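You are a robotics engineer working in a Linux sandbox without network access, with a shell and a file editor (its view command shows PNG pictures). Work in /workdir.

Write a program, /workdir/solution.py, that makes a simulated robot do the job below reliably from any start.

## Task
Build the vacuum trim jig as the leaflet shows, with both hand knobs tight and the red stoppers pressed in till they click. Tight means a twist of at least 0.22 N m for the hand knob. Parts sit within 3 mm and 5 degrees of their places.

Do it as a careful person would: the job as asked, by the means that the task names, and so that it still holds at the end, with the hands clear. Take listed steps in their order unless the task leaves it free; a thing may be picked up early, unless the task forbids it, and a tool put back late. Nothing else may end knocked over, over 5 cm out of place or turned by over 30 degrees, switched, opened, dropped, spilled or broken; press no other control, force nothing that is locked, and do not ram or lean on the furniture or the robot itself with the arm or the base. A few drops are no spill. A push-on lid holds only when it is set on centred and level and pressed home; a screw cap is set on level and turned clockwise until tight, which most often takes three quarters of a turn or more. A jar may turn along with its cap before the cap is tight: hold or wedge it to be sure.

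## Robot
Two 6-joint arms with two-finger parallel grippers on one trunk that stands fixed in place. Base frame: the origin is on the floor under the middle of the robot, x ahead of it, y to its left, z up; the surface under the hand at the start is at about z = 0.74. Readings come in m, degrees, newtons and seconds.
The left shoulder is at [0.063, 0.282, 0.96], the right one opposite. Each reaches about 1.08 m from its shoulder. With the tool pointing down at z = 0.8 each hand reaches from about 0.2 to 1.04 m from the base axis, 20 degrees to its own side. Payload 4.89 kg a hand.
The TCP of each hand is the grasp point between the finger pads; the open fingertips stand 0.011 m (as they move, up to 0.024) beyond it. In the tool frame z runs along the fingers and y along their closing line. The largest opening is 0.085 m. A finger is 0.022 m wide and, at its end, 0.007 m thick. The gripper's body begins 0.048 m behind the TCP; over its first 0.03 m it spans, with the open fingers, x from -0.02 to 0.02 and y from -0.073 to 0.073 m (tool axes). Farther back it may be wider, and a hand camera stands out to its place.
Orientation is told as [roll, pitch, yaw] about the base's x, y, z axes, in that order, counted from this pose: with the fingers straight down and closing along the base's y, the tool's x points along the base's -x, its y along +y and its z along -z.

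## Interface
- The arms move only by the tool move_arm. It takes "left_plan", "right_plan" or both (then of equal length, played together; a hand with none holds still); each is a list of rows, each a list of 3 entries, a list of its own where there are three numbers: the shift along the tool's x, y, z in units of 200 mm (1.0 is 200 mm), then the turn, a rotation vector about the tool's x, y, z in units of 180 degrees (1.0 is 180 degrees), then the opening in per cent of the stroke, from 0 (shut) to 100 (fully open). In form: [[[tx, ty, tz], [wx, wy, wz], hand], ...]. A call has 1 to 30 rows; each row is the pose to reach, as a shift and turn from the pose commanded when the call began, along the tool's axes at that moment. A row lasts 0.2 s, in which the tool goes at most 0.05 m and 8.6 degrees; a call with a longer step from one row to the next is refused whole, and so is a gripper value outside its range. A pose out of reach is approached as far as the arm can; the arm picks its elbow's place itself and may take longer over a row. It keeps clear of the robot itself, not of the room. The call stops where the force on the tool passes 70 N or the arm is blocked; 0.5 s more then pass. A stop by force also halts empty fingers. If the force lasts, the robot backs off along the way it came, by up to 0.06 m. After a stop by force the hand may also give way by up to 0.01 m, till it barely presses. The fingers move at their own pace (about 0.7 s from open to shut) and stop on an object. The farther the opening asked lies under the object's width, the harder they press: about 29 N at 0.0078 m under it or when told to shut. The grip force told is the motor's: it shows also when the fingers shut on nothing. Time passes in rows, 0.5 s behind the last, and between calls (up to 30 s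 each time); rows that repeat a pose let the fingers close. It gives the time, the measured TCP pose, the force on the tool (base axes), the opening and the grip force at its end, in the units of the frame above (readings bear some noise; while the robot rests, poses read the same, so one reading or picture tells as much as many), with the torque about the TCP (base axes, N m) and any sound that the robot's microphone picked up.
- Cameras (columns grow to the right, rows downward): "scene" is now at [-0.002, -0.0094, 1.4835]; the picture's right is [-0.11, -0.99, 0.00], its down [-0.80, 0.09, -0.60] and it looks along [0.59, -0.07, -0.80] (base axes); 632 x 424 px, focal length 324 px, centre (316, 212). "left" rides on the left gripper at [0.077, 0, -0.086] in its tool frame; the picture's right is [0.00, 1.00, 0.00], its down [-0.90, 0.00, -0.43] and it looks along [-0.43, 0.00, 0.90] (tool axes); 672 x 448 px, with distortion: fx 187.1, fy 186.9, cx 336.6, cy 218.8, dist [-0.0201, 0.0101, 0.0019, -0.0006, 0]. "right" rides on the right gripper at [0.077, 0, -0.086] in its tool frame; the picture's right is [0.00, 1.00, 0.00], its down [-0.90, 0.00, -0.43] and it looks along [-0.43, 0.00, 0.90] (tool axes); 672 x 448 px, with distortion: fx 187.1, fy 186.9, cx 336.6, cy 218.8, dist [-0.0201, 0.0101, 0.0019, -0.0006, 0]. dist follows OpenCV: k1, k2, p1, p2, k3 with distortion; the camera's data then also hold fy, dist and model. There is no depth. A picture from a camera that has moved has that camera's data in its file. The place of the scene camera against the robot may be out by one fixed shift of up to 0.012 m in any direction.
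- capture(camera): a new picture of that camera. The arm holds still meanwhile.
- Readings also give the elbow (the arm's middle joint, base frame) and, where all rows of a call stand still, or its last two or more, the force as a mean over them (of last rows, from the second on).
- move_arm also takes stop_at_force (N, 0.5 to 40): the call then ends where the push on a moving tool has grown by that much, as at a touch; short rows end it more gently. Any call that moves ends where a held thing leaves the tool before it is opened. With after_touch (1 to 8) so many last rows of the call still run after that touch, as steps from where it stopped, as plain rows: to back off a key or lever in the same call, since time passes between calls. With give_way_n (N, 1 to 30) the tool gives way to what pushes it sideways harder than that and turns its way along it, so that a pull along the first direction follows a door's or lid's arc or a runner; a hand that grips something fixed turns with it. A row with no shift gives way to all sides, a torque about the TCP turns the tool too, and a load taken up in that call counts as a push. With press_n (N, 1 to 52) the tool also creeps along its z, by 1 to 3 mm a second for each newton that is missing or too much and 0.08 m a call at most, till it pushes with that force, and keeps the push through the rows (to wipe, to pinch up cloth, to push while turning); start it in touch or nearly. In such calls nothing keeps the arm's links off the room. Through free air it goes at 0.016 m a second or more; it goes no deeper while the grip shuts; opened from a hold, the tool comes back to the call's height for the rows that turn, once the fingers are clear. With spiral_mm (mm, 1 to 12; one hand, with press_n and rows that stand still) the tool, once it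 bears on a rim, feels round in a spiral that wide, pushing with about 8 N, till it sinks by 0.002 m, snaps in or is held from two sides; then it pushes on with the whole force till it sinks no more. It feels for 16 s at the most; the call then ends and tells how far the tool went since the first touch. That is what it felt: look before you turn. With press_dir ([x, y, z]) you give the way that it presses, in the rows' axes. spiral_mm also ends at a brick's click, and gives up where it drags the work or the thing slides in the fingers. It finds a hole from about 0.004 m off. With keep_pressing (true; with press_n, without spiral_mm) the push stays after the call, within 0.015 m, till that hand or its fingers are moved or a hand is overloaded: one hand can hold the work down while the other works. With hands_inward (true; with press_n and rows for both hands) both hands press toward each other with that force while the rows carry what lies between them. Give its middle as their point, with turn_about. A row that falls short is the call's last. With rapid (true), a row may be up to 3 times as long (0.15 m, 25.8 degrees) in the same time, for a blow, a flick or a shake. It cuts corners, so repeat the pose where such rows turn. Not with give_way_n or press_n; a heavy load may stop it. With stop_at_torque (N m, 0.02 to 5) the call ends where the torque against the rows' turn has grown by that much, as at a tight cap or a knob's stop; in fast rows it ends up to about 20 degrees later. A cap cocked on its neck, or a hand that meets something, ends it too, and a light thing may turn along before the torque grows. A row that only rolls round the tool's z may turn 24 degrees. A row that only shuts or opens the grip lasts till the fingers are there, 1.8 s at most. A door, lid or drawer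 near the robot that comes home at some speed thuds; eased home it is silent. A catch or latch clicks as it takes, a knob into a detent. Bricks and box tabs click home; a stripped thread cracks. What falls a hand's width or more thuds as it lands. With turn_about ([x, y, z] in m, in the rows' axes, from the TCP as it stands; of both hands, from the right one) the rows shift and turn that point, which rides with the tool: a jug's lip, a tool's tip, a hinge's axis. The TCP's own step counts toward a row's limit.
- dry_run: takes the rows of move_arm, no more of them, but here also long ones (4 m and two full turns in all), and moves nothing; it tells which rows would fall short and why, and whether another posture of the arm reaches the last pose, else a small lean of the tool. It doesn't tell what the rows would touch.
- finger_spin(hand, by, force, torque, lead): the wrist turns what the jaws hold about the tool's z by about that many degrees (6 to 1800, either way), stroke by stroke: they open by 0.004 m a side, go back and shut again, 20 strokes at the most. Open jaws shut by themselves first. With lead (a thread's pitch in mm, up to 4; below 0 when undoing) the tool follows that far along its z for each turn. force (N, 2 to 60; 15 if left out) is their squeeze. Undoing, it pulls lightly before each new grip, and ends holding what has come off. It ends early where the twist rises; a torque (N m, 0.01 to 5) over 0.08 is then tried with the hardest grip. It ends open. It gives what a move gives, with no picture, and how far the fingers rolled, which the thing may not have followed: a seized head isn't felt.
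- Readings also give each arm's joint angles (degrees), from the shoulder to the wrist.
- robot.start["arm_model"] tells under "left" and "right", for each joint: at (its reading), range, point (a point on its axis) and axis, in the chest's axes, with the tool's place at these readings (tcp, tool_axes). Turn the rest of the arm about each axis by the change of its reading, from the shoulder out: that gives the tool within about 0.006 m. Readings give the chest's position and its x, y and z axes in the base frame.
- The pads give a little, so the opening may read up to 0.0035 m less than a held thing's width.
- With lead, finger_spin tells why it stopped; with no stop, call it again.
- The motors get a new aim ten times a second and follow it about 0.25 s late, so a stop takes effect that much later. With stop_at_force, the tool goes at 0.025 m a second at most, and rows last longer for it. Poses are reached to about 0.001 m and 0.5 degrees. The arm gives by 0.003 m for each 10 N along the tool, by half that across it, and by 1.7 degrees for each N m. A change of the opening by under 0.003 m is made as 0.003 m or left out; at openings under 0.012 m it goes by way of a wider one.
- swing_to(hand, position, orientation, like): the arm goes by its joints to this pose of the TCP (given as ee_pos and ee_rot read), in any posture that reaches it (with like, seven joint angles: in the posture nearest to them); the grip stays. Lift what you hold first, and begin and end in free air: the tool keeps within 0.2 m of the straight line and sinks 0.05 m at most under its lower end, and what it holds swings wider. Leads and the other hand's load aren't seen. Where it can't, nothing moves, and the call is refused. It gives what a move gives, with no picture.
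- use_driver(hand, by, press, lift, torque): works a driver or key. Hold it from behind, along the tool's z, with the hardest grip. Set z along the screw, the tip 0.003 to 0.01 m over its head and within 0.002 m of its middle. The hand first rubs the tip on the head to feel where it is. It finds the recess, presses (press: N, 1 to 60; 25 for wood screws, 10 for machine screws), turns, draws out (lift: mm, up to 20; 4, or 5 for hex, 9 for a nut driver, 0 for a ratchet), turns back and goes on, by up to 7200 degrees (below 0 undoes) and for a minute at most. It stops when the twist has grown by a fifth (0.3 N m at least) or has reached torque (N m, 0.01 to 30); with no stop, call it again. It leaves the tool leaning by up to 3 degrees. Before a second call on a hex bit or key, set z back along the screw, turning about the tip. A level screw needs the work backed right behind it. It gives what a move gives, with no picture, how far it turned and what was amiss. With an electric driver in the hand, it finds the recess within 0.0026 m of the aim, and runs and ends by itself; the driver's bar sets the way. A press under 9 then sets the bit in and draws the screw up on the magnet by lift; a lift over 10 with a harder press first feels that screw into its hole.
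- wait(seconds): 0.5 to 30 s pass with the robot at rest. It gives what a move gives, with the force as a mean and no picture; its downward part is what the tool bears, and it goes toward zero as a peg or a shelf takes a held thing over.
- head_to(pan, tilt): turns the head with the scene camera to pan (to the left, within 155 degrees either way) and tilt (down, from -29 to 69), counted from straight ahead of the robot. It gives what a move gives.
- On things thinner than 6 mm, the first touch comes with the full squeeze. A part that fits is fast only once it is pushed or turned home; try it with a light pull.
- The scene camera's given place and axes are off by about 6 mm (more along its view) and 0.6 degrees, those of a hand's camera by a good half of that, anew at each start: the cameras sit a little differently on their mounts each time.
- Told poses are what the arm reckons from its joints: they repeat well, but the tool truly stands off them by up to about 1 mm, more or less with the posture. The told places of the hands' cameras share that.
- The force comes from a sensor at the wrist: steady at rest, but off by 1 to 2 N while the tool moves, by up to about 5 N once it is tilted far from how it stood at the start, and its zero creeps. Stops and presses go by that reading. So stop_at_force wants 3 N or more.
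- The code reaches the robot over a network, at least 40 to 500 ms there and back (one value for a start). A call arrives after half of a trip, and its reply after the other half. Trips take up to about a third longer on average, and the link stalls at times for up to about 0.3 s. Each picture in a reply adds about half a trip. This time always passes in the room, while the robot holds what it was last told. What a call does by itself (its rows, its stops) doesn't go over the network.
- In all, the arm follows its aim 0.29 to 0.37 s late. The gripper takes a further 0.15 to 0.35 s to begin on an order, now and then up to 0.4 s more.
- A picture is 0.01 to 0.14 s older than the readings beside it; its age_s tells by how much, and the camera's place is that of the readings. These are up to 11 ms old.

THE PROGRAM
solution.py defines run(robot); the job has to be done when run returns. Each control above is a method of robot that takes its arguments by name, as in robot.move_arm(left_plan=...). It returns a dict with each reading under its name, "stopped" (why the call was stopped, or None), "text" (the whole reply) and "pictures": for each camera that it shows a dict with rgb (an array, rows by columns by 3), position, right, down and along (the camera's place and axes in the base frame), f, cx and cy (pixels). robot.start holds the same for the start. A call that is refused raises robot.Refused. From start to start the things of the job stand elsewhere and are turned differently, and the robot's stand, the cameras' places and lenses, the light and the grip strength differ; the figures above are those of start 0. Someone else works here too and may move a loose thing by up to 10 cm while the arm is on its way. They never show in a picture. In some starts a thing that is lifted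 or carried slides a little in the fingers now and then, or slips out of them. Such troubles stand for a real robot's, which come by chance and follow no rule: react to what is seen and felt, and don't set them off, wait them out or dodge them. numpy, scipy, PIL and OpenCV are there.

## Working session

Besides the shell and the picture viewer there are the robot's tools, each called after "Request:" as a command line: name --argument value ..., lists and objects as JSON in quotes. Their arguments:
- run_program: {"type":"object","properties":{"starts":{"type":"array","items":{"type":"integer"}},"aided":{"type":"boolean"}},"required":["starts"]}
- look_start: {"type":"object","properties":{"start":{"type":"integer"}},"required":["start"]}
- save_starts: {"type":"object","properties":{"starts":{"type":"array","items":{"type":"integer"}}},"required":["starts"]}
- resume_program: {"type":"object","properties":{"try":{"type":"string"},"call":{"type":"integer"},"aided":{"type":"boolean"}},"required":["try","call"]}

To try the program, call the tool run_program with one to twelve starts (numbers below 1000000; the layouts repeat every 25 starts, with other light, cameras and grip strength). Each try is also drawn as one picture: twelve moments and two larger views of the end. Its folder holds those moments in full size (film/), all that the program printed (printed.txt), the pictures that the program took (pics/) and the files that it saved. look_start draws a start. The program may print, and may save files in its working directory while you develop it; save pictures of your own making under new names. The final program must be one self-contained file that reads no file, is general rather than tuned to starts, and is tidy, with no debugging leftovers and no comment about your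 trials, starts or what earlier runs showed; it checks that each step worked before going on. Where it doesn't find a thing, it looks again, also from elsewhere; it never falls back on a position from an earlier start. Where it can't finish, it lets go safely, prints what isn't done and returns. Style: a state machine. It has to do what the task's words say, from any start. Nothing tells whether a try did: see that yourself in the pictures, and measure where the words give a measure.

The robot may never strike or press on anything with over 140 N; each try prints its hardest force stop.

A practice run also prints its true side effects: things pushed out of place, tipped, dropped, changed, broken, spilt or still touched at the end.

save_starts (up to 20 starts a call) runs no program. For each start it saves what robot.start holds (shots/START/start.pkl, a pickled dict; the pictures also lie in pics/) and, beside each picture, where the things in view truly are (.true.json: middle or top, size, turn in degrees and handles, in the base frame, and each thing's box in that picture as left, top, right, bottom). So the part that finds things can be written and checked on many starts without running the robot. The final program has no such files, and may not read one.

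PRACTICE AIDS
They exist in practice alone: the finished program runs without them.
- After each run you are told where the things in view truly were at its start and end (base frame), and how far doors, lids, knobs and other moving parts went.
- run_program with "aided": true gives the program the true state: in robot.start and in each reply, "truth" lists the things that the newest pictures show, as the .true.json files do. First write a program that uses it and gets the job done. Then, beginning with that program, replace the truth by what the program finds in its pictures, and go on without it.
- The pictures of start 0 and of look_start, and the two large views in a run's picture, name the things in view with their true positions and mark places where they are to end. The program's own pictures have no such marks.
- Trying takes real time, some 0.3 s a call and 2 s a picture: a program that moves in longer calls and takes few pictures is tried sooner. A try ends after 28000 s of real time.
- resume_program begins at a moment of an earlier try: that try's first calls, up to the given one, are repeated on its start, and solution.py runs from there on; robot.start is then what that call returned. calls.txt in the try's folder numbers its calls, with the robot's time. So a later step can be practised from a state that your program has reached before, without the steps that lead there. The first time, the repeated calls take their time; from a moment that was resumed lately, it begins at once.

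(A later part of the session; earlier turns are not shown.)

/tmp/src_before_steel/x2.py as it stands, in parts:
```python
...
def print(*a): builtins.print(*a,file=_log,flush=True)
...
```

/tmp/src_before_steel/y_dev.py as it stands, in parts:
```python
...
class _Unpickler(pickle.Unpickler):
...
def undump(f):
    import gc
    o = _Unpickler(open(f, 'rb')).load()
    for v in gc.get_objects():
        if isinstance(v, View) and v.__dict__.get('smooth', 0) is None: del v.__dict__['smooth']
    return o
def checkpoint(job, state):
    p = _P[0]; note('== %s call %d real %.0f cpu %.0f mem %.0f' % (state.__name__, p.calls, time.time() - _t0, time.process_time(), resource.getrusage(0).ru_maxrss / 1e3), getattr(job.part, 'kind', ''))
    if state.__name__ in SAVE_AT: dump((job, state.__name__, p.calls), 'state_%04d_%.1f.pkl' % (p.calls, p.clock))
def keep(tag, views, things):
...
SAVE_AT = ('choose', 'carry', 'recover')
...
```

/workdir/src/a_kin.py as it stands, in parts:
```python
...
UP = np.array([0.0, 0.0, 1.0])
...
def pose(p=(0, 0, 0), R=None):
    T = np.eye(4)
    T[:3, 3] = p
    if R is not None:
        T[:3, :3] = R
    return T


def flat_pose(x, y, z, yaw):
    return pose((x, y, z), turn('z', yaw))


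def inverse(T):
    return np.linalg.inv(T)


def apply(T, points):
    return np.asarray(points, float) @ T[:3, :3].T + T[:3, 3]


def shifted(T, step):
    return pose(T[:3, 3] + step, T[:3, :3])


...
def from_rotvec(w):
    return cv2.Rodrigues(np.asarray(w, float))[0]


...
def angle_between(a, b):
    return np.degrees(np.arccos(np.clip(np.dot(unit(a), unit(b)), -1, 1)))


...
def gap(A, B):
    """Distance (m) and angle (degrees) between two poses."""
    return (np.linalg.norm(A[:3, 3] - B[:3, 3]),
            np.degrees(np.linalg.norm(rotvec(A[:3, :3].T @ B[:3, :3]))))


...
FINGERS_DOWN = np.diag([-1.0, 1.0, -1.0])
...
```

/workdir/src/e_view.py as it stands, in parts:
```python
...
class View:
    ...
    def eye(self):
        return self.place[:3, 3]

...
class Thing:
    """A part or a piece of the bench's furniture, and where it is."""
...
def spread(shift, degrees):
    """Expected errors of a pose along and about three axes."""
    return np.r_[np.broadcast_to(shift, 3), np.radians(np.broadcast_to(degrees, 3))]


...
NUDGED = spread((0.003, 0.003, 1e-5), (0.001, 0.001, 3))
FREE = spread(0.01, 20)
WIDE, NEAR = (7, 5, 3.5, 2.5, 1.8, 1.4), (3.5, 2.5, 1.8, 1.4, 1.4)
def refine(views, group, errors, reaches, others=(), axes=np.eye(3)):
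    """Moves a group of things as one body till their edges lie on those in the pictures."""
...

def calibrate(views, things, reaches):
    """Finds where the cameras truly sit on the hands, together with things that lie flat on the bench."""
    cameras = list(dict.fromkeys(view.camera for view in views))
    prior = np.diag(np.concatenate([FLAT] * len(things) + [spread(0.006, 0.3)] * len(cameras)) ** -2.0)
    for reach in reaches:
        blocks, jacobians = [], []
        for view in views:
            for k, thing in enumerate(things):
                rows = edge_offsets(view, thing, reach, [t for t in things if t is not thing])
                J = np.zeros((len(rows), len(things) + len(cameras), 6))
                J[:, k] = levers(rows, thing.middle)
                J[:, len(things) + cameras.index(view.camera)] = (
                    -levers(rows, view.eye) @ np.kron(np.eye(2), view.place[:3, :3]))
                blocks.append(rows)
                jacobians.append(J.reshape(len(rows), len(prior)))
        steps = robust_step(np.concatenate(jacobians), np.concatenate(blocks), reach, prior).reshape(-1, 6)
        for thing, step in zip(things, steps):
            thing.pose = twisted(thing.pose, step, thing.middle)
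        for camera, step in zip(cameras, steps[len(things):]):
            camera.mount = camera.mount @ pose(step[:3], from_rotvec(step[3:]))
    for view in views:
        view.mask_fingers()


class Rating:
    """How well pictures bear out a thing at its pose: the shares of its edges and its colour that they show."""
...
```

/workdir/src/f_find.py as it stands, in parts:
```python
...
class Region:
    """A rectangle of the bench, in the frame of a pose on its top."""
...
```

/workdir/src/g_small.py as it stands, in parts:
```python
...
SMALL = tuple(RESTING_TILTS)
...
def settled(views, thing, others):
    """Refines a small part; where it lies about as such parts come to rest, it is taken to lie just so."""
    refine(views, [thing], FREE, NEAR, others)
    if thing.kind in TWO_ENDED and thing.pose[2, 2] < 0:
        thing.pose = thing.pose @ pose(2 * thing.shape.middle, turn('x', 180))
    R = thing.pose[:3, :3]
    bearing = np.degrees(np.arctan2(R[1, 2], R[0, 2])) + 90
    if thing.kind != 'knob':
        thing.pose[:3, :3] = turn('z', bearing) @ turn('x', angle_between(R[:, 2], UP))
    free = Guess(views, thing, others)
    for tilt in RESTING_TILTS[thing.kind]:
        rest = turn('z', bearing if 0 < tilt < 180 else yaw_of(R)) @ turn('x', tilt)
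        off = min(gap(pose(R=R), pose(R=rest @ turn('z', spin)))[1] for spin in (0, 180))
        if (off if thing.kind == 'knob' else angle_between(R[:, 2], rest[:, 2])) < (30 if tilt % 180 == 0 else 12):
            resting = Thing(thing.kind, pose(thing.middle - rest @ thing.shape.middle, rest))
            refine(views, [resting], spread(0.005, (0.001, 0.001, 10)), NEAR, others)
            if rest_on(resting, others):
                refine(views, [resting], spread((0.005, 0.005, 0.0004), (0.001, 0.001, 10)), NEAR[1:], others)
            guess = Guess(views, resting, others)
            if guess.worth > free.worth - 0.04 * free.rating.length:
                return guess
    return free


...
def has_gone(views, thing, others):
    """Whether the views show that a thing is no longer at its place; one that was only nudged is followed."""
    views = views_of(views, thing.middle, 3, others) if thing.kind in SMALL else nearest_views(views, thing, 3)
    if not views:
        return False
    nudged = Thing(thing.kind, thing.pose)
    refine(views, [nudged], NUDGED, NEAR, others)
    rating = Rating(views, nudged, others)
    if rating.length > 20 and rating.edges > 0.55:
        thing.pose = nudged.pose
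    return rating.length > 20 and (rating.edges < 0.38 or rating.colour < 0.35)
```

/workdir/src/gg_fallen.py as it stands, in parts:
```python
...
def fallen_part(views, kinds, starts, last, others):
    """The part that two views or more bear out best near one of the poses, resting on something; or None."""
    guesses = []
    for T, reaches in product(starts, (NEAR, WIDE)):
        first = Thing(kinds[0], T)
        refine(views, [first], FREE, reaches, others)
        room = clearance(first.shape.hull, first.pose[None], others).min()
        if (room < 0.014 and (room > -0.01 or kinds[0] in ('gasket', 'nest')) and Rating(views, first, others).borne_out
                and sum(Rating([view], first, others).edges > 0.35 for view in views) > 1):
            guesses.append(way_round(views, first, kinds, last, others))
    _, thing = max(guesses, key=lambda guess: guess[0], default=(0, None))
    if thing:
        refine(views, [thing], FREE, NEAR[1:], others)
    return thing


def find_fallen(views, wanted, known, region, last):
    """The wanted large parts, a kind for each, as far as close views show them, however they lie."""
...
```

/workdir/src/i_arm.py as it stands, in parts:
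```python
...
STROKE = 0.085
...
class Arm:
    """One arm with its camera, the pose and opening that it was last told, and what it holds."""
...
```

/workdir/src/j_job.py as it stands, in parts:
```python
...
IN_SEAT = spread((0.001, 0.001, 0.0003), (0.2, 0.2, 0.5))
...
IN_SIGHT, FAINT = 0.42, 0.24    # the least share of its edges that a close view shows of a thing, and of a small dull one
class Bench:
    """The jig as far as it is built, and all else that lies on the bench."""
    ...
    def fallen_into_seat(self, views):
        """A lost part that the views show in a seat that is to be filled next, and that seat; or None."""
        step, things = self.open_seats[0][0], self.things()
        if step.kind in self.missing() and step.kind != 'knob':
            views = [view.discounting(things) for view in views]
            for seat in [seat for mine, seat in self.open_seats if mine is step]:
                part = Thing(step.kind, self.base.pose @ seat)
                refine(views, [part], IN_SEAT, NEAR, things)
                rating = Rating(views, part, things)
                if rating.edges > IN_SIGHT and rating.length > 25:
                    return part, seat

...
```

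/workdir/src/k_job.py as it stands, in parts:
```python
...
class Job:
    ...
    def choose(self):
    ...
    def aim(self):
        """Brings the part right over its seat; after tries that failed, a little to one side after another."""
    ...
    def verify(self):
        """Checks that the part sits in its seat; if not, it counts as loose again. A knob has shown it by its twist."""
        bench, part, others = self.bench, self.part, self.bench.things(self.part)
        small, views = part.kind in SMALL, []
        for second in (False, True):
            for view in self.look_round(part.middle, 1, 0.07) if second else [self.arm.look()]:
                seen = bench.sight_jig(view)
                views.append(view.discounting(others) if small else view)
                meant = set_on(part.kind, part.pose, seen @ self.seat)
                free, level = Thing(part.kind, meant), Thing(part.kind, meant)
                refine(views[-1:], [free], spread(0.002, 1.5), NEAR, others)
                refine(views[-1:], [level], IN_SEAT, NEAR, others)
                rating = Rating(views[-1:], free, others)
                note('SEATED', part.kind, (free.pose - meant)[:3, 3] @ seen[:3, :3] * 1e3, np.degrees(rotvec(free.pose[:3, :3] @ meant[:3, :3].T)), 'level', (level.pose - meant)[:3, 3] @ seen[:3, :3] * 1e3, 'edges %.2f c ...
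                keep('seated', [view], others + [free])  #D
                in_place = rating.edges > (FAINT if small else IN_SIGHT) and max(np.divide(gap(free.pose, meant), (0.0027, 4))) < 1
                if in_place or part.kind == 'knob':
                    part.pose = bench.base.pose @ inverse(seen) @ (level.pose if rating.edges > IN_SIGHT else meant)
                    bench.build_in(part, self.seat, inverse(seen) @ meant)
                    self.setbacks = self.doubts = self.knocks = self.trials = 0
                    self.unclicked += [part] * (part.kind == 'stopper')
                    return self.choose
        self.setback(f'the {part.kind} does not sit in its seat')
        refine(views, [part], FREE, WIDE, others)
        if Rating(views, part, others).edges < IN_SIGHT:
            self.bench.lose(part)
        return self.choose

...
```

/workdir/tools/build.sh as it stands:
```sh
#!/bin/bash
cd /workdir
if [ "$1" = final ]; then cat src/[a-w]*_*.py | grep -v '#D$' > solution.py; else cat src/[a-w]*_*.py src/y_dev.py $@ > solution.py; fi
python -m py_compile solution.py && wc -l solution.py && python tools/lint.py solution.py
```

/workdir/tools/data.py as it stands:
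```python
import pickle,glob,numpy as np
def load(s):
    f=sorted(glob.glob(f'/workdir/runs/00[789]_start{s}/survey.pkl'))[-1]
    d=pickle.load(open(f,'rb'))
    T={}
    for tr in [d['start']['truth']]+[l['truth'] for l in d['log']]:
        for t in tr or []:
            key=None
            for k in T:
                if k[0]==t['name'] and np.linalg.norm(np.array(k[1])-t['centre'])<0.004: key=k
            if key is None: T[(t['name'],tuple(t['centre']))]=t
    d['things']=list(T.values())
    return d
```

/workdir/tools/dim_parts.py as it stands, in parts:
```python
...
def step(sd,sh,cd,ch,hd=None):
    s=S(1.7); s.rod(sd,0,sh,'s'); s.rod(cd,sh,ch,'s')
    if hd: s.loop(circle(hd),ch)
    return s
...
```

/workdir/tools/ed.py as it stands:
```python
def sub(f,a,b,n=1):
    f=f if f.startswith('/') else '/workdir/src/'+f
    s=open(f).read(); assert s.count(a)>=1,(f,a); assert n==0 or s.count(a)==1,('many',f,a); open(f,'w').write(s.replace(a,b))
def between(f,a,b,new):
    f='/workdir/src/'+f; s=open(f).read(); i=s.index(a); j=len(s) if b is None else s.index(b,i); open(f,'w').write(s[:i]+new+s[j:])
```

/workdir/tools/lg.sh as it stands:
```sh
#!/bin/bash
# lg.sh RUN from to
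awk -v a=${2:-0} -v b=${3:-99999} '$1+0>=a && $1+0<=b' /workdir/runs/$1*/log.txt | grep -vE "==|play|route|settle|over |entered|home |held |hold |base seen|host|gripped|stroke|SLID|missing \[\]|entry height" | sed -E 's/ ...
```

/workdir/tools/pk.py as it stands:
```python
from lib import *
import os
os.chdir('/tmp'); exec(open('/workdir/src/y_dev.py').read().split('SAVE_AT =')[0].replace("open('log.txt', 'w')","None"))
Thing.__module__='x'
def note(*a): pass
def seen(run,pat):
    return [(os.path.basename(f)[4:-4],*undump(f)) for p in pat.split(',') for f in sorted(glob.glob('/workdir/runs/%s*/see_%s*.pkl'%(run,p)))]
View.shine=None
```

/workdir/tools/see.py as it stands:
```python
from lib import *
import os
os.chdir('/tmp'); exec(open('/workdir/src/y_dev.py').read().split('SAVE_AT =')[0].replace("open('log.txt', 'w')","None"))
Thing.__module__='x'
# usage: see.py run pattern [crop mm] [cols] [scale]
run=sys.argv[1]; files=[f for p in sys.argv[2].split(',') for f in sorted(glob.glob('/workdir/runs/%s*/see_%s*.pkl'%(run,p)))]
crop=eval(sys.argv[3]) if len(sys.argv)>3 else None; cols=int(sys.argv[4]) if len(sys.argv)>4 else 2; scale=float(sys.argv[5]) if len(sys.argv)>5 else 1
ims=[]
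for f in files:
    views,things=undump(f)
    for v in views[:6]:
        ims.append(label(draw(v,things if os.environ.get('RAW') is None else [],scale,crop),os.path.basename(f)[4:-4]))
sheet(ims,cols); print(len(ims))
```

```bash
cd /workdir/tools; ls ../runs/041_start112 | grep -E "see_0(59[9]|[6-9]).*survey" | tr '\n' ' '; awk '$1+0>=1210' ../runs/041_start112/log.txt | grep -E "found|search \[" | head -12; cat > /tmp/p.py <<'E'
from pk import *
import lib
job,name,calls=undump(sorted(glob.glob('/workdir/runs/041_start112/state_0598*'))[0]) if False else (None,)*3
for tag,views,things in seen('041_start112','0604,0605,0606,067,069,070'):
    if 'survey' not in tag or len(views)>4: continue
    for t in things:
        if t.kind=='dowel': t.pose=shifted(t.pose,-0.004*UP)
    base=things[0]; others=[t for t in things if t.kind!='crown']; old=[t for t in things if t.kind=='crown']
    last={'crown':base.pose@flat_pose(0,0,0.112,0)}
    region=Region(base.pose,(-0.14,0.14),(-0.14,0.14))
    t0=time.time(); f=find_fallen(views,['crown'],others,region,last)
    L=inverse(base.pose)
    d=lambda t:'%s tilt %.0f edges %.2f col %.2f'%(apply(L,t.middle)*1e3,angle_between(t.pose[:3,2],UP),Rating(views,t,others).edges,Rating(views,t,others).colour)
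    print(tag,'%.0fs'%(time.time()-t0),'old',[d(t) for t in old],'new',[d(t) for t in f])
E
PYTHONPATH=.:$PYTHONPATH python /tmp/p.py
```

```text
see_0606_survey.pkl see_0663_survey.pkl see_0671_survey.pkl see_0698_survey.pkl see_0708_survey.pkl see_0719_survey.pkl see_0730_survey.pkl see_0784_survey.pkl see_0792_survey.pkl see_0801_survey.pkl see_0808_survey.pkl see_0814_survey.pkl see_0823_survey.pkl see_0830_survey.pkl see_0837_survey.pkl see_0843_survey.pkl see_0851_survey.pkl see_0860_survey.pkl see_0870_survey.pkl see_0928_survey.pkl see_0936_survey.pkl see_0945_survey.pkl see_0954_survey.pkl see_0963_survey.pkl 1210.8 search [  0.93  -3.91 128.18]
1225.6 SETBACK 4 no crown was found
1323.4 search [  1.07  -5.24 128.18]
1343.2 found crown [ -1.67  -9.21 135.28] tilt 31
1369.2 search [ -1.37  -7.25 128.18]
1397.9 found crown [ -1.26  -7.96 136.23] tilt 2
1404.6 search [ -0.54  -7.49 128.17]
1419.5 found crown [ -1.44  -7.51 135.76] tilt 3
1433.1 search [ -0.54  -8.03 128.17]
1450.2 search [ -0.68  -8.31 128.17]
1465.1 SETBACK 11 no crown was found
1573.7 search [ -0.69  -7.8  128.18]
   0.0 began Sat Dec 26 20:32:11 2026
0606_survey 5s old [] new ['[ -1.51  -4.45 134.79] tilt 31 edges 0.88 col 0.99']
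0671_survey 5s old ['[ -1.17  -4.69 135.28] tilt 31 edges 0.93 col 0.99'] new ['[ -1.17  -4.69 135.28] tilt 31 edges 0.93 col 0.99']
0698_survey 5s old ['[ -1.23  -4.05 136.24] tilt 2 edges 0.41 col 0.98'] new ['[ -1.18  -3.56 134.53] tilt 25 edges 0.84 col 0.99']
0708_survey 5s old ['[ -1.63  -3.64 135.76] tilt 3 edges 0.43 col 0.98'] new ['[ -1.41  -3.59 134.34] tilt 25 edges 0.92 col 0.99']
```

```bash
cd /workdir/tools; cat > /tmp/p.py <<'E'
from pk import *
for tag,views,things in seen('041_start112','0978'):
    base=things[0]; c=things[-1]; others=things[:-1]; L=inverse(base.pose)
    for t in others:
        if t.kind=='dowel': t.pose=shifted(t.pose,-0.004*UP)
    print(tag,apply(L,c.middle)*1e3,Rating(views,c,others).edges)
    for dz in (0,0.004,0.008,0.012):
        p=Thing('crown',shifted(c.pose,dz*UP)); refine(views,[p],FREE,WIDE,others); print(dz,apply(L,p.middle)*1e3,angle_between(p.pose[:3,2],UP),Rating(views,p,others).edges)
E
PYTHONPATH=.:$PYTHONPATH python /tmp/p.py; python see.py 041_start112 0978 "(260,150,420,300)" 1 4
```

```text
   0.0 began Sat Dec 26 20:33:01 2026
0978_seated [ -0.79  -0.01 123.42] 0.43681108731325224
0 [ -0.71   2.12 123.68] 0.34401915514526354 0.9375105694019021
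0.004 [ -0.71   2.12 123.69] 0.348276471717632 0.9372161796455952
0.008 [ -1.57   2.33 124.48] 3.5504519458105506 0.7977000685171931
0.012 [ -0.96   1.09 125.66] 6.693692851112873 0.7917472301789314
   0.0 began Sat Dec 26 20:33:01 2026
1
```

View /workdir/view/a.png

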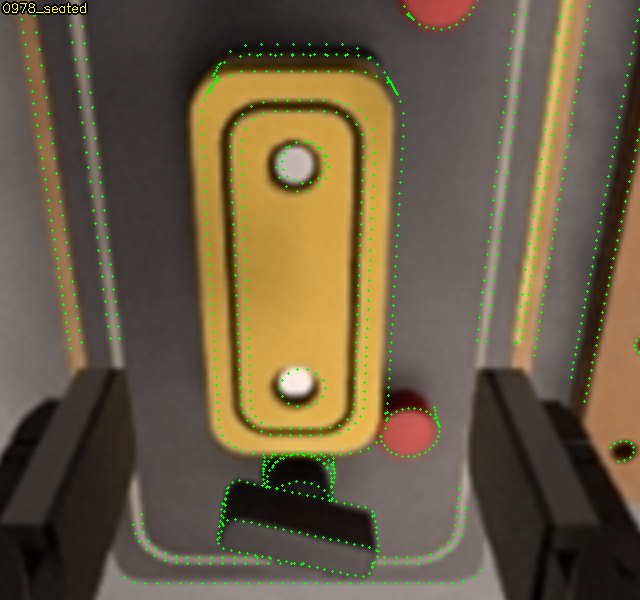

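```bash
cd /workdir/tools; cat > /tmp/p.py <<'E'
from ed import *
sub('e_view.py', '''def calibrate(views, things, reaches):''', '''def fitted(views, kind, T, errors, reaches, others):
    """A thing of a kind, refined from a pose."""
    thing = Thing(kind, T)
    refine(views, [thing], errors, reaches, others)
    return thing


def calibrate(views, things, reaches):''')
sub('k_job.py', '''                free, level = Thing(part.kind, meant), Thing(part.kind, meant)
                refine(views[-1:], [free], spread(0.002, 1.5), NEAR, others)
                refine(views[-1:], [level], IN_SEAT, NEAR, others)
                rating = Rating(views[-1:], free, others)
''', '''                level = fitted(views[-1:], part.kind, meant, IN_SEAT, NEAR, others)
                fits = [fitted(views[-1:], part.kind, meant, spread(0.002, 1.5), reaches, others)
                        for reaches in ([NEAR] if small else [NEAR, WIDE])]
                rating, free = max(((Rating(views[-1:], fit, others), fit) for fit in fits), key=lambda fit: fit[0].edges)
''')
sub('k_job.py', '''                in_place = rating.edges > (FAINT if small else IN_SIGHT) and max(np.divide(gap(free.pose, meant), (0.0027, 4))) < 1
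                if in_place or part.kind == 'knob':
''', '''                least, leeway = (FAINT, (0.0027, 4)) if small else (IN_SIGHT, (0.003, 4))
                if rating.edges > least and max(np.divide(gap(free.pose, meant), leeway)) < 1 or part.kind == 'knob':
''')
sub('j_job.py', '''                part = Thing(step.kind, self.base.pose @ seat)
                refine(views, [part], IN_SEAT, NEAR, things)
''', '''                part = fitted(views, step.kind, self.base.pose @ seat, IN_SEAT, NEAR, things)
''')
sub('g_small.py', '''            resting = Thing(thing.kind, pose(thing.middle - rest @ thing.shape.middle, rest))
            refine(views, [resting], spread(0.005, (0.001, 0.001, 10)), NEAR, others)
''', '''            resting = fitted(views, thing.kind, pose(thing.middle - rest @ thing.shape.middle, rest),
                             spread(0.005, (0.001, 0.001, 10)), NEAR, others)
''')
sub('g_small.py', '''    nudged = Thing(thing.kind, thing.pose)
    refine(views, [nudged], NUDGED, NEAR, others)
''', '''    nudged = fitted(views, thing.kind, thing.pose, NUDGED, NEAR, others)
''')
sub('gg_fallen.py', '''        first = Thing(kinds[0], T)
        refine(views, [first], FREE, reaches, others)
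''', '''        first = fitted(views, kinds[0], T, FREE, reaches, others)
''')
E
PYTHONPATH=.:$PYTHONPATH python /tmp/p.py; cat > /tmp/p.py <<'E'
from pk import *
import pk
def fast(f):
    o=pk._Unpickler(open(f,"rb")).load()
    for v in o[0]:
        if v.__dict__.get("smooth",0) is None: del v.__dict__["smooth"]
    return o
for f in sorted(glob.glob('/workdir/runs/04*/see_*seated.pkl')+glob.glob('/workdir/runs/036*/see_*seated.pkl')):
    views,things=fast(f); c=things[-1]; others=things[:-1]
    if c.kind in SMALL: continue
    e0=Rating(views,c,others).edges
    w=fitted(views,c.kind,c.pose,spread(0.002,1.5),WIDE,others); e1=Rating(views,w,others).edges
    if e0<0.65 or e1>e0+0.04: print(f[14:40],c.kind,'%.2f -> %.2f'%(e0,e1),(w.pose-c.pose)[:3,3]*1e3,'%.1f'%gap(w.pose,c.pose)[1])
E
PYTHONPATH=.:$PYTHONPATH python /tmp/p.py
```

```text
   0.0 began Sat Dec 26 20:33:29 2026
040_start103/see_0640_seat plain wall 0.38 -> 0.35 [-0.27 -0.3   0.09] 0.8
040_start103/see_0642_seat plain wall 0.57 -> 0.58 [0.58 0.47 0.01] 0.8
041_start112/see_0596_seat crown 0.30 -> 0.33 [-0.72 -0.72 -0.61] 0.3
041_start112/see_0598_seat crown 0.36 -> 0.36 [ 0.76  0.77 -0.72] 0.1
041_start112/see_0686_seat crown 0.39 -> 0.39 [-0.09 -0.11 -0.66] 0.5
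041_start112/see_0688_seat crown 0.33 -> 0.33 [ 0.  -0.   0.1] 0.1
041_start112/see_0978_seat crown 0.44 -> 0.94 [ 1.42 -1.53  0.22] 0.4
```

```bash
cd /workdir/tools; cat > /tmp/p.py <<'E'
from ed import *
sub('k_job.py', "else (IN_SIGHT, (0.003, 4))", "else (0.5, (0.003, 4))")
sub('y_dev.py', "    if state.__name__ in SAVE_AT:", "    if p.clock > 2900 and not job.failure: job.failure = 'dev cutoff'\n    if state.__name__ in SAVE_AT:")
E
PYTHONPATH=.:$PYTHONPATH python /tmp/p.py; cd ..; tools/build.sh; sed -n '/def fetch/,/def check_hold/p' src/k_job.py
```

```text
2875 solution.py
undefined {}
unused ['_', '__getattr__', '__init__', 'gloss', 'persistent_id', 'persistent_load', 'pics', 'wrap']
    def fetch(self):
        part, way, arm, others = self.part, self.transfer, self.transfer.arm, self.bench.things(self.part)
        view = self.hover(way).discounting(others)
        before = part.pose  #D
        refine([view], [part], NUDGED, NEAR, others)
        rating = Rating([view], part, others)
        note('fetch', part.kind, 'moved %.1f %.1f' % (gap(before, part.pose)[0] * 1e3, gap(before, part.pose)[1]), 'edges %.2f colour %.2f len %.0f' % (rating.edges, rating.colour, rating.length))  #D
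        keep('fetch', [view], self.bench.things())  #D
        if rating.length > 10 and rating.edges < (FAINT if part.kind in SMALL else IN_SIGHT) - 0.05 * self.doubts:
            self.doubts += 1
            self.setback(f'the {part.kind} is not where it was')
            self.bench.lose(part)
            return self.choose
        if self.take_hold(way):
            miss = (inverse(arm.tool) @ part.pose @ way.grasp)[:3, 3] * (1, 0, 1)
            arm.load, arm.hold, self.grip = part, pose(miss) @ inverse(way.grasp), arm.width
            self.shelf = way.end if self.seat is None else None
            return self.set_aside if self.seat is None else self.carry
        self.snags[part] += 1
        self.setback(f'the fingers did not get hold of the {part.kind}')
        self.let_go()
        self.bench.hints.append(part.middle)
        return self.choose

    def check_hold(self, view):
```

```bash
cd /workdir/tools; cat > mock.py <<'E'
from pk import *
import pk, lib
class Mock:
    """Follows the rows exactly; the fingers stop at self.stop_at."""
    Refused=KeyError
    def __init__(s): s.stop_at=0.042; s.job=None; s.n=0
    def move_arm(s,**k):
        hand='left' if 'left_plan' in k else 'right'; arm=[a for a in s.job.arms if a.hand==hand][0]
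        rows=k[hand+'_plan']; assert len(rows)<=30; last=np.eye(4); lim=3 if k.get('rapid') else 1
        for t,w,o in rows:
            T=pose(np.array(t)*0.2,from_rotvec(np.array(w)*np.pi)); d,a=gap(last,T); assert d<=0.05*lim and a<=8.6*lim,(d,a); last=T
        T=arm.aim@T; r=dict(arm.reading); r[hand+'_ee_pos']=T[:3,3]; r[hand+'_ee_rot']=Rotation.from_matrix(T[:3,:3]@FINGERS_DOWN.T).as_euler('xyz',degrees=True)
        r[hand+'_width']=max(o*STROKE/100,s.stop_at if o==0 else 0); r['stopped']=None; r['text']='heard: snap'; s.n+=1
        return r
def load(f):
    m=pk._P[0]=Mock(); job,name,calls=undump(f); m.job=job; return job,m
E
cat > /tmp/p.py <<'E'
from mock import *
lib.note=lambda *a: print(*a) if not str(a[0]).startswith('  ') or 'left' in a[0] else None
Arm.look=lambda s: None; Bench.sight_jig=lambda s,v: None
fs=sorted(glob.glob('/workdir/runs/041_start141/state_03[3-5]*'))
for f in fs:
    job,m=load(f)
    if job.bench.open_seats[0][0].kind=='ring' and not job.arm.load: break
print(f); st=job.choose(); print(st.__name__); st=st(); print(st.__name__, m.n); print(st().__name__, (job.bench.base.pose-job.bench.frame)[:3,3]*1e3)
job,m=load('/workdir/runs/041_start112/state_0571_1162.5.pkl'); m.stop_at=0
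st=job.choose(); print(st.__name__); print(st().__name__, job.unclicked)
E
PYTHONPATH=.:$PYTHONPATH python /tmp/p.py
```

```text
   0.0 began Sat Dec 26 20:33:57 2026
/workdir/runs/041_start141/state_0334_674.1.pkl
draw_near
SETBACK 3 a stud is out of reach
shift [-8.65 -0.2   0.  ] right cost 0.5Traceback (most recent call last):
  File "/tmp/p.py", line 8, in <module>
    print(f); st=job.choose(); print(st.__name__); st=st(); print(st.__name__, m.n); print(st().__name__, (job.bench.base.pose-job.bench.frame)[:3,3]*1e3)
                                                      ~~^^
  File "/workdir/src/k_job.py", line 449, in draw_near
    bench.sight_jig(self.hover(way))
                    ~~~~~~~~~~^^^^^
  File "/workdir/src/k_job.py", line 288, in hover
    self.go(backed_off(self.part.pose @ way.grasp, 0.045))
    ~~~~~~~^^^^^^^^^^^^^^^^^^^^^^^^^^^^^^^^^^^^^^^^^^^^^^^
  File "/workdir/src/k_job.py", line 60, in go
    self.arm.travel(goal, self.obstacles(self.arm.load))
    ~~~~~~~~~~~~~~~^^^^^^^^^^^^^^^^^^^^^^^^^^^^^^^^^^^^^
  File "/workdir/src/i_arm.py", line 165, in travel
    self.play(rows, rapid=True)
    ~~~~~~~~~^^^^^^^^^^^^^^^^^^
  File "/workdir/src/i_arm.py", line 68, in play
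    note('   play', self.hand[0], len(rows), options, 'off', (self.tool - goal)[:3, 3] * 1e3, 'F', self.force, 'w %.1f' % (self.width * 1e3), (self.reading['stopped'] or '').replace('the force on the tool changed by as much as was asked', 'FORCE').split('; the commanded')[0], extra(self.reading))  #D
                                                                                                                                                                                                                                                                                     ^^^^^
NameError: name 'extra' is not defined
```

```bash
cd /workdir/tools; sed -i 's/^def load(f):/lib.extra=lambda r: ""\ndef load(f):/' mock.py; PYTHONPATH=.:$PYTHONPATH python /tmp/p.py
```

```text
   0.0 began Sat Dec 26 20:34:03 2026
/workdir/runs/041_start141/state_0334_674.1.pkl
draw_near
SETBACK 3 a stud is out of reach
shift [-8.65 -0.2   0.  ] right cost 0.5
gripped 42.0 for 42.0 0.0
  left [-0. -0.  0.] [ 1.1 -0.5  0.3]
choose 5
inspect [-42. -16.  -0.]
press
press height -16.0 [-3.3 -3.2 -0.3] tilt 20
choose []
```

Request:
run_program --starts '[153,166,124,122,110,102,101,140]'

```text
start 153: the program ran to its end; ended at 1887 s after 867 calls; force stops 0; side effects: none; picture: runs/042_start153/film.png
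truly, at the start (base frame, m): jig base middle [0.849, -0.068, 0.797], turned 48.0 degrees; long wall middle [1.004, 0.191, 0.771], turned -43.0 degrees; long wall middle [1.0, 0.099, 0.771], turned -54.0 degrees; plain end wall middle [0.728, -0.314, 0.767], turned 128.0 degrees; holed baffle middle [0.562, -0.236, 0.767], turned -108.0 degrees; hose end wall middle [0.666, -0.384, 0.767], turned 43.0 degrees; fiber gasket middle [1.102, 0.272, 0.756], turned -39.0 degrees; resin nest middle [0.441, -0.279, 0.754], turned -47.0 degrees; crown block middle [0.54, -0.092, 0.751], turned -14.0 degrees; dowel pin middle [0.811, 0.283, 0.757], turned 84.0 degrees; tooling ball middle [0.832, 0.246, 0.76], turned 161.0 degrees; flanged bushing middle [0.706, -0.229, 0.752], turned 154.0 degrees; dowel pin middle [0.859, 0.125, 0.757], turned 136.0 degrees; spacer ring middle [0.764, 0.193, 0.764], turned -17.0 degrees; tooling ball middle [0.865, 0.33, 0.76], turned -120.0 degrees; flanged bushing middle [0.756, 0.039, 0.752], turned -34.0 degrees
truly, at the end (base frame, m): jig base middle [0.813, -0.097, 0.797], turned 48.0 degrees; long wall middle [0.852, -0.132, 0.788], turned 48.0 degrees; long wall middle [0.775, -0.062, 0.788], turned -132.0 degrees; plain end wall middle [0.737, -0.183, 0.792], turned 48.0 degrees; fiber gasket middle [0.814, -0.097, 0.822], turned 48.0 degrees; resin nest middle [0.813, -0.098, 0.838], turned 48.0 degrees; crown block middle [0.812, -0.098, 0.863], turned 48.0 degrees; tooling ball middle [0.759, -0.255, 0.771], turned 134.0 degrees; flanged bushing middle [0.867, 0.061, 0.762], turned -173.0 degrees; flanged bushing middle [0.661, -0.166, 0.762], turned -48.0 degrees; hand knob middle [0.867, -0.038, 0.861], turned 129.0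 degrees; port stopper middle [0.878, -0.073, 0.837], turned 89.0 degrees; hand knob middle [0.759, -0.157, 0.861], turned -23.0 degrees; port stopper middle [0.795, -0.165, 0.837], turned -109.0 degrees

start 166: the program ran to its end; ended at 2174 s after 1008 calls; force stops 0; side effects: none; picture: runs/042_start166/film.png
truly, at the start (base frame, m): jig base middle [0.851, -0.073, 0.797], turned -135.0 degrees; long wall middle [1.027, 0.159, 0.771], turned -50.0 degrees; long wall middle [0.976, 0.123, 0.771], turned -45.0 degrees; plain end wall middle [0.718, -0.385, 0.767], turned -44.0 degrees; holed baffle middle [0.851, -0.273, 0.767], turned -20.0 degrees; hose end wall middle [0.628, -0.202, 0.767], turned -133.0 degrees; fiber gasket middle [1.059, 0.281, 0.756], turned -47.0 degrees; resin nest middle [0.553, -0.385, 0.754], turned -133.0 degrees; crown block middle [0.543, -0.133, 0.751], turned -133.0 degrees; dowel pin middle [0.847, 0.223, 0.757], turned 75.0 degrees; spacer ring middle [0.712, 0.145, 0.745], turned 83.0 degrees; tooling ball middle [0.932, 0.124, 0.76], turned -31.0 degrees; flanged bushing middle [0.699, -0.259, 0.752], turned 41.0 degrees; spacer ring middle [0.643, -0.055, 0.764], turned -140.0 degrees; tooling ball middle [0.698, -0.069, 0.756], turned -129.0 degrees; flanged bushing middle [0.493, -0.102, 0.752], turned -65.0 degrees
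truly, at the end (base frame, m): jig base middle [0.809, -0.091, 0.797], turned -135.0 degrees; long wall middle [0.845, -0.127, 0.788], turned 45.0 degrees; long wall middle [0.773, -0.054, 0.788], turned -135.0 degrees; hose end wall middle [0.719, -0.179, 0.792], turned -135.0 degrees; resin nest middle [0.808, -0.091, 0.838], turned -135.0 degrees; crown block middle [0.808, -0.091, 0.863], turned -136.0 degrees; tooling ball middle [0.872, 0.064, 0.771], turned -100.0 degrees; flanged bushing middle [0.746, -0.245, 0.762], turned 34.0 degrees; tooling ball middle [0.654, -0.151, 0.771], turned -124.0 degrees; hand knob middle [0.752, -0.147, 0.861], turned -27.0 degrees; port stopper middle [0.741, -0.112, 0.837], turned -142.0 degrees; hand knob middle [0.866, -0.034, 0.861], turned 130.0 degrees; port stopper middle [0.83, -0.025, 0.837], turned -38.0 degrees

start 124: the program ran to its end; ended at 1357 s after 636 calls; force stops 0; side effects: none; picture: runs/042_start124/film.png
truly, at the start (base frame, m): jig base middle [0.851, -0.002, 0.797], turned -135.0 degrees; long wall middle [1.039, 0.231, 0.771], turned -45.0 degrees; long wall middle [0.976, 0.194, 0.771], turned -45.0 degrees; plain end wall middle [0.73, -0.228, 0.767], turned 152.0 degrees; holed baffle middle [0.682, -0.198, 0.767], turned 132.0 degrees; hose end wall middle [0.731, -0.387, 0.767], turned 165.0 degrees; fiber gasket middle [1.112, 0.342, 0.756], turned -53.0 degrees; resin nest middle [0.507, -0.281, 0.754], turned -40.0 degrees; crown block middle [0.56, -0.121, 0.751], turned -137.0 degrees; dowel pin middle [0.894, 0.228, 0.757], turned -140.0 degrees; spacer ring middle [0.579, 0.003, 0.745], turned -141.0 degrees; tooling ball middle [0.763, 0.24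, 0.76], turned -11.0 degrees; flanged bushing middle [0.608, 0.09, 0.75], turned -104.0 degrees; spacer ring middle [0.795, 0.147, 0.764], turned 43.0 degrees; tooling ball middle [0.863, 0.329, 0.76], turned 167.0 degrees; flanged bushing middle [0.637, -0.084, 0.752], turned -103.0 degrees
truly, at the end (base frame, m): jig base middle [0.817, 0.004, 0.797], turned -135.0 degrees; long wall middle [0.854, -0.033, 0.788], turned 45.0 degrees; long wall middle [0.78, 0.04, 0.788], turned -135.0 degrees; hose end wall middle [0.729, -0.086, 0.792], turned -135.0 degrees; resin nest middle [0.816, 0.004, 0.838], turned -135.0 degrees; crown block middle [0.816, 0.004, 0.863], turned -135.0 degrees; dowel pin middle [0.796, -0.016, 0.853], turned -167.0 degrees; spacer ring middle [0.873, 0.06, 0.841], turned -158.0 degrees; tooling ball middle [0.662, -0.058, 0.771], turned -13.0 degrees; dowel pin middle [0.835, 0.023, 0.853], turned 83.0 degrees; spacer ring middle [0.76, -0.053, 0.841], turned 38.0 degrees; tooling ball middle [0.878, 0.158, 0.771], turned 158.0 degrees; hand knob middle [0.873, 0.06, 0.861], turned -80.0 degrees; port stopper middle [0.837, 0.07, 0.837], turned -145.0 degrees; hand knob middle [0.76, -0.053, 0.861], turned 106.0 degrees; port stopper middle [0.75, -0.018, 0.837], turned 114.0 degrees

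start 122: the program ran to its end; ended at 1300 s after 591 calls; force stops 0; side effects: none; picture: runs/042_start122/film.png
truly, at the start (base frame, m): jig base middle [0.815, 0.104, 0.797], turned -135.0 degrees; long wall middle [1.096, 0.218, 0.771], turned 135.0 degrees; long wall middle [0.928, 0.296, 0.771], turned -50.0 degrees; plain end wall middle [0.647, -0.218, 0.767], turned -50.0 degrees; holed baffle middle [0.612, -0.077, 0.767], turned -51.0 degrees; hose end wall middle [0.581, -0.009, 0.767], turned 141.0 degrees; fiber gasket middle [1.112, 0.363, 0.756], turned -48.0 degrees; resin nest middle [0.451, -0.155, 0.754], turned 133.0 degrees; crown block middle [0.526, 0.032, 0.751], turned -136.0 degrees; dowel pin middle [0.966, 0.436, 0.757], turned -35.0 degrees; spacer ring middle [0.611, 0.25, 0.745], turned 25.0 degrees; tooling ball middle [0.79, 0.235, 0.756], turned -9.0 degrees; flanged bushing middle [0.772, -0.166, 0.752], turned 35.0 degrees; dowel pin middle [0.827, 0.409, 0.757], turned 58.0 degrees; spacer ring middle [0.677, -0.093, 0.745], turned 163.0 degrees; tooling ball middle [0.722, 0.37, 0.76], turned 50.0 degrees
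truly, at the end (base frame, m): jig base middle [0.814, 0.104, 0.797], turned -135.0 degrees; long wall middle [0.777, 0.141, 0.788], turned -135.0 degrees; long wall middle [0.851, 0.067, 0.788], turned 45.0 degrees; hose end wall middle [0.725, 0.015, 0.792], turned -135.0 degrees; resin nest middle [0.814, 0.104, 0.838], turned -135.0 degrees; crown block middle [0.814, 0.105, 0.863], turned -135.0 degrees; dowel pin middle [0.834, 0.124, 0.853], turned -51.0 degrees; spacer ring middle [0.871, 0.16, 0.841], turned 18.0 degrees; flanged bushing middle [0.752, -0.051, 0.762], turned 37.0 degrees; dowel pin middle [0.794, 0.085, 0.853], turned 31.0 degrees; tooling ball middle [0.659, 0.043, 0.771], turned 28.0 degrees; hand knob middle [0.871, 0.161, 0.861], turned -50.0 degrees; port stopper middle [0.836, 0.171, 0.837], turned -52.0 degrees; hand knob middle [0.757, 0.048, 0.861], turned 163.0 degrees; port stopper middle [0.748, 0.083, 0.837], turned -50.0 degrees

start 110: the program ran to its end; ended at 2329 s after 1186 calls; force stops 0; side effects: fx spacer1 on the floor; picture: runs/042_start110/film.png
truly, at the start (base frame, m): jig base middle [0.503, 0.15, 0.797], turned -90.0 degrees; long wall middle [0.498, 0.432, 0.771], turned -5.0 degrees; long wall middle [0.521, 0.379, 0.771], turned 2.0 degrees; plain end wall middle [0.637, 0.065, 0.767], turned -3.0 degrees; holed baffle middle [0.6, -0.13, 0.767], turned 171.0 degrees; hose end wall middle [0.452, -0.091, 0.767], turned 178.0 degrees; fiber gasket middle [0.425, 0.58, 0.756], turned 2.0 degrees; resin nest middle [0.484, -0.31, 0.754], turned 86.0 degrees; crown block middle [0.358, -0.122, 0.751], turned -5.0 degrees; dowel pin middle [0.289, -0.047, 0.757], turned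 79.0 degrees; spacer ring middle [0.285, 0.355, 0.745], turned 157.0 degrees; tooling ball middle [0.397, 0.021, 0.758], turned 34.0 degrees; flanged bushing middle [0.514, -0.11, 0.752], turned -111.0 degrees; dowel pin middle [0.416, 0.493, 0.757], turned 30.0 degrees; spacer ring middle [0.265, 0.076, 0.745], turned -143.0 degrees; tooling ball middle [0.393, 0.291, 0.757], turned 65.0 degrees
truly, at the end (base frame, m): jig base middle [0.503, 0.15, 0.797], turned -90.0 degrees; long wall middle [0.555, 0.15, 0.788], turned 90.0 degrees; long wall middle [0.451, 0.15, 0.788], turned -90.0 degrees; resin nest middle [0.502, 0.151, 0.838], turned -90.0 degrees; crown block middle [0.358, -0.122, 0.751], turned -5.0 degrees; dowel pin middle [0.289, -0.047, 0.757], turned 79.0 degrees; spacer ring middle [0.502, 0.07, 0.841], turned 145.0 degrees; tooling ball middle [0.437, 0.303, 0.771], turned 30.0 degrees; flanged bushing middle [0.569, -0.003, 0.762], turned -100.0 degrees; dowel pin middle [0.416, 0.493, 0.757], turned 30.0 degrees; tooling ball middle [0.437, -0.003, 0.771], turned 31.0 degrees; hand knob middle [0.252, 0.274, 0.749], turned 167.0 degrees; port stopper middle [0.253, -0.045, 0.75], turned 144.0 degrees; hand knob middle [0.377, -0.042, 0.755], turned 166.0 degrees; port stopper middle [0.267, 0.145, 0.75], turned 154.0 degrees; gasket rest middle [0.425, 0.58, 0.747], turned -88.0 degrees
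Not done (no ring was found): ring, knob, knob, dowel, dowel, stopper, stopper, crown

start 102: the program ran to its end; ended at 2284 s after 955 calls; force stops 0; side effects: fx ball0 on the floor; picture: runs/042_start102/film.png
truly, at the start (base frame, m): jig base middle [0.815, 0.104, 0.797], turned -135.0 degrees; long wall middle [1.001, 0.35, 0.771], turned -50.0 degrees; long wall middle [0.967, 0.279, 0.771], turned -43.0 degrees; plain end wall middle [0.691, -0.159, 0.767], turned -42.0 degrees; holed baffle middle [0.664, -0.089, 0.767], turned 142.0 degrees; hose end wall middle [0.599, -0.034, 0.767], turned 132.0 degrees; fiber gasket middle [1.098, 0.415, 0.756], turned -50.0 degrees; resin nest middle [0.438, -0.18, 0.754], turned -100.0 degrees; crown block middle [0.526, 0.056, 0.751], turned -112.0 degrees; dowel pin middle [0.899, 0.47, 0.757], turned -58.0 degrees; spacer ring middle [0.955, 0.464, 0.75], turned -59.0 degrees; tooling ball middle [0.837, 0.397, 0.76], turned 87.0 degrees; flanged bushing middle [0.443, 0.084, 0.752], turned -139.0 degrees; dowel pin middle [0.856, 0.328, 0.757], turned 178.0 degrees; spacer ring middle [0.591, 0.212, 0.745], turned -26.0 degrees; tooling ball middle [0.632, 0.25, 0.76], turned 32.0 degrees
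truly, at the end (base frame, m): jig base middle [0.815, 0.104, 0.797], turned -135.0 degrees; long wall middle [1.001, 0.35, 0.771], turned -50.0 degrees; long wall middle [0.967, 0.279, 0.771], turned -43.0 degrees; plain end wall middle [0.691, -0.159, 0.767], turned -42.0 degrees; holed baffle middle [0.664, -0.089, 0.767], turned 142.0 degrees; hose end wall middle [0.599, -0.034, 0.767], turned 132.0 degrees; fiber gasket middle [1.098, 0.415, 0.756], turned -50.0 degrees; resin nest middle [0.438, -0.18, 0.754], turned -100.0 degrees; crown block middle [0.526, 0.056, 0.751], turned -112.0 degrees; tooling ball middle [0.684, 1.45, 0.008], turned 152.0 degrees; flanged bushing middle [0.443, 0.084, 0.752], turned -139.0 degrees; spacer ring middle [0.591, 0.212, 0.745], turned -26.0 degrees; flanged bushing middle [0.612, 0.109, 0.756], turned -135.0 degrees; hand knob middle [0.738, 0.211, 0.768], turned -173.0 degrees; port stopper middle [0.594, 0.031, 0.75], turned 19.0 degrees; hand knob middle [0.517, 0.154, 0.749], turned 31.0 degrees
Not done (no ball was found): ball, bushing, bushing, long wall, long wall, hose wall, baffle, plain wall, gasket, nest, ring, ring, knob, knob, dowel, dowel, stopper, stopper, crown

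start 101: the program ran to its end; ended at 1138 s after 576 calls; force stops 0; side effects: none; picture: runs/042_start101/film.png
truly, at the start (base frame, m): jig base middle [0.553, 0.55, 0.797], turned -90.0 degrees; long wall middle [0.494, 0.825, 0.771], turned -6.0 degrees; long wall middle [0.503, 0.777, 0.771], turned 0.0 degrees; plain end wall middle [0.776, 0.308, 0.767], turned 87.0 degrees; holed baffle middle [0.342, 0.255, 0.767], turned -1.0 degrees; hose end wall middle [0.499, 0.322, 0.767], turned 74.0 degrees; fiber gasket middle [0.486, 0.981, 0.756], turned -22.0 degrees; resin nest middle [0.556, 0.075, 0.754], turned -85.0 degrees; crown block middle [0.397, 0.255, 0.751], turned -78.0 degrees; dowel pin middle [0.488, 0.749, 0.757], turned 22.0 degrees; spacer ring middle [0.358, 0.706, 0.764], turned 106.0 degrees; tooling ball middle [0.357, 0.634, 0.765], turned -90.0 degrees; flanged bushing middle [0.408, 0.339, 0.752], turned 137.0 degrees; dowel pin middle [0.416, 0.743, 0.757], turned 7.0 degrees; spacer ring middle [0.4, 0.612, 0.764], turned -168.0 degrees; tooling ball middle [0.306, 0.62, 0.76], turned -24.0 degrees
truly, at the end (base frame, m): jig base middle [0.552, 0.55, 0.797], turned -90.0 degrees; long wall middle [0.5, 0.55, 0.788], turned -90.0 degrees; long wall middle [0.604, 0.549, 0.788], turned 90.0 degrees; hose end wall middle [0.552, 0.424, 0.792], turned -91.0 degrees; resin nest middle [0.553, 0.55, 0.838], turned -90.0 degrees; crown block middle [0.553, 0.55, 0.863], turned 89.0 degrees; dowel pin middle [0.553, 0.523, 0.853], turned -2.0 degrees; tooling ball middle [0.486, 0.397, 0.771], turned -124.0 degrees; dowel pin middle [0.553, 0.578, 0.853], turned -24.0 degrees; flanged bushing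 middle [0.618, 0.397, 0.762], turned 151.0 degrees; hand knob middle [0.552, 0.47, 0.861], turned -24.0 degrees; port stopper middle [0.521, 0.613, 0.837], turned -121.0 degrees; hand knob middle [0.553, 0.63, 0.861], turned -180.0 degrees; port stopper middle [0.521, 0.489, 0.837], turned -129.0 degrees; small parts board middle [0.381, 0.55, 0.752], turned -90.0 degrees

start 140: the program ran to its end; ended at 1907 s after 865 calls; force stops 0; side effects: fx spacer1 on the floor; picture: runs/042_start140/film.png
truly, at the start (base frame, m): jig base middle [0.815, 0.104, 0.797], turned -135.0 degrees; long wall middle [0.989, 0.324, 0.771], turned -43.0 degrees; long wall middle [0.98, 0.234, 0.771], turned -46.0 degrees; plain end wall middle [0.699, -0.135, 0.767], turned -59.0 degrees; holed baffle middle [0.794, -0.118, 0.767], turned -42.0 degrees; hose end wall middle [0.614, -0.053, 0.767], turned 132.0 degrees; fiber gasket middle [1.041, 0.479, 0.756], turned -37.0 degrees; resin nest middle [0.41, -0.187, 0.754], turned 156.0 degrees; crown block middle [0.506, -0.003, 0.751], turned 29.0 degrees; dowel pin middle [0.886, -0.037, 0.757], turned -30.0 degrees; spacer ring middle [0.452, 0.061, 0.745], turned -117.0 degrees; tooling ball middle [0.569, 0.194, 0.76], turned -59.0 degrees; flanged bushing middle [0.686, 0.322, 0.752], turned 19.0 degrees; dowel pin middle [0.745, 0.2, 0.757], turned -13.0 degrees; spacer ring middle [0.762, 0.343, 0.764], turned 155.0 degrees; tooling ball middle [0.788, 0.416, 0.76], turned 140.0 degrees
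truly, at the end (base frame, m): jig base middle [0.815, 0.104, 0.797], turned -135.0 degrees; long wall middle [0.779, 0.14, 0.788], turned -135.0 degrees; long wall middle [0.853, 0.067, 0.788], turned 45.0 degrees; hose end wall middle [0.727, 0.014, 0.792], turned -135.0 degrees; fiber gasket middle [0.816, 0.104, 0.822], turned 45.0 degrees; resin nest middle [0.816, 0.103, 0.838], turned -135.0 degrees; crown block middle [0.506, -0.003, 0.751], turned 29.0 degrees; dowel pin middle [0.745, 0.2, 0.757], turned -13.0 degrees; tooling ball middle [0.661, 0.042, 0.771], turned 118.0 degrees; flanged bushing middle [0.754, -0.051, 0.762], turned -52.0 degrees; hand knob middle [0.535, 0.051, 0.755], turned -142.0 degrees; port stopper middle [0.84, 0.337, 0.75], turned -88.0 degrees; hand knob middle [0.826, 0.418, 0.749], turned -9.0 degrees; port stopper middle [0.643, 0.287, 0.75], turned 36.0 degrees
Not done (no ring was found): ring, knob, knob, dowel, dowel, stopper, stopper, crown
```

```bash
cd /workdir; for s in 110 102 140; do echo "=== $s"; tools/lg.sh 042_start$s 0 99999 130 | grep -vE "SEATED|fetch .* edges 0.[5-9]| height|put down .*edges|inspect |found |mount|search|missing" | grep -E "UPSET|LOST|RETRY|ring|ball|HANGS|BAD" | head -24; done
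```

```text
=== 110
 125.2 plan ball left cost 1.8 tilts 18 15 w 0.016 seat [-153. -66. 11.] drop 0.006
 138.2 fetch ball moved 0.4 0.2 edges 0.49 colour 0.94 len 39
 167.8 plan ball left cost 2.4 tilts 14 30 w 0.016 seat [153. -66. 11.] drop 0.009000000000000001
 176.6 fetch ball moved 0.3 0.0 edges 0.46 colour 0.91 len 39
 278.2 RETRY long wall
 342.4 LOST baffle
 387.7 LOST baffle
 540.1 LOST nest
 608.9 plan ring left cost 2.0 tilts 15 15 w 0.022 seat [80. 0. 96.] drop 0.0
 636.0 RETRY ring
 641.6 RETRY ring
 647.2 RETRY ring
 654.3 RETRY ring
 661.4 RETRY ring
 666.9 RETRY ring
 673.8 RETRY ring
 675.1 SETBACK 1 the ring had to be put down too often
 683.7 aside ring foot 0.7 [-0.1 1.3 2.8]
 691.9 plan ring left cost 2.0 tilts 15 15 w 0.022 seat [80. 0. 96.] drop 0.0
 720.9 RETRY ring
 725.1 RETRY ring
 730.7 RETRY ring
 737.7 RETRY ring
 743.3 RETRY ring
=== 102
 128.5 plan ball left cost 0.7 tilts 0 0 w 0.016 seat [-153. -66. 11.] drop 0.003
 145.2 fetch ball moved 0.8 0.0 edges 0.44 colour 0.99 len 31
 171.5 plan ball left cost 0.7 tilts 0 0 w 0.016 seat [153. -66. 11.] drop 0.003
 186.7 LOST ball
 211.0 SETBACK 4 no ball was found
 464.9 SETBACK 7 no ball was found
 766.8 plan ball right cost 0.3 tilts 0 0 w 0.042 seat ASIDE 89 drop 0.0
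 781.4 fetch ball moved 0.9 0.0 edges 0.24 colour 1.00 len 36
 795.0 LOST ball
 807.7 plan ball right cost 2.8 tilts 0 0 w 0.042 seat ASIDE 92 drop 0.0
 814.8 fetch ball moved 1.1 0.3 edges 0.22 colour 1.00 len 39
 814.8 SETBACK 9 the ball is not where it was
 814.8 LOST ball
 828.7 SETBACK 12 no ball was found
1244.3 SETBACK 15 no ball was found
1645.5 SETBACK 18 no ball was found
1726.8 LOST ring
2186.3 SETBACK 21 no ball was found
=== 140
 164.4 plan ball left cost 0.7 tilts 0 0 w 0.016 seat [-153. -66. 11.] drop 0.003
 179.5 fetch ball moved 0.2 0.0 edges 0.45 colour 1.00 len 31
 211.3 plan ball left cost 0.7 tilts 0 0 w 0.016 seat [153. -66. 11.] drop 0.003
 360.2 RETRY long wall
 524.3 plan ring left cost 1.1 tilts 0 0 w 0.022 seat [-80. 0. 96.] drop 0.0
 541.5 LOST ring
 572.1 plan ring left cost 1.1 tilts 0 0 w 0.022 seat [-80. 0. 96.] drop 0.0
 601.5 SETBACK 3 no ring was found
 691.6 LOST dowel
 877.9 SETBACK 4 the ring is not where it was
 877.9 LOST ring
 890.6 SETBACK 7 no ring was found
1081.0 SETBACK 8 the ring is not where it was
1081.0 LOST ring
1092.4 SETBACK 11 no ring was found
1387.6 SETBACK 12 the ring is not where it was
1387.6 LOST ring
1400.1 SETBACK 15 no ring was found
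1577.6 SETBACK 16 the ring is not where it was
1577.6 LOST ring
1590.9 SETBACK 19 no ring was found
1780.0 SETBACK 20 the ring is not where it was
1780.0 LOST ring
1793.2 SETBACK 23 no ring was found
```

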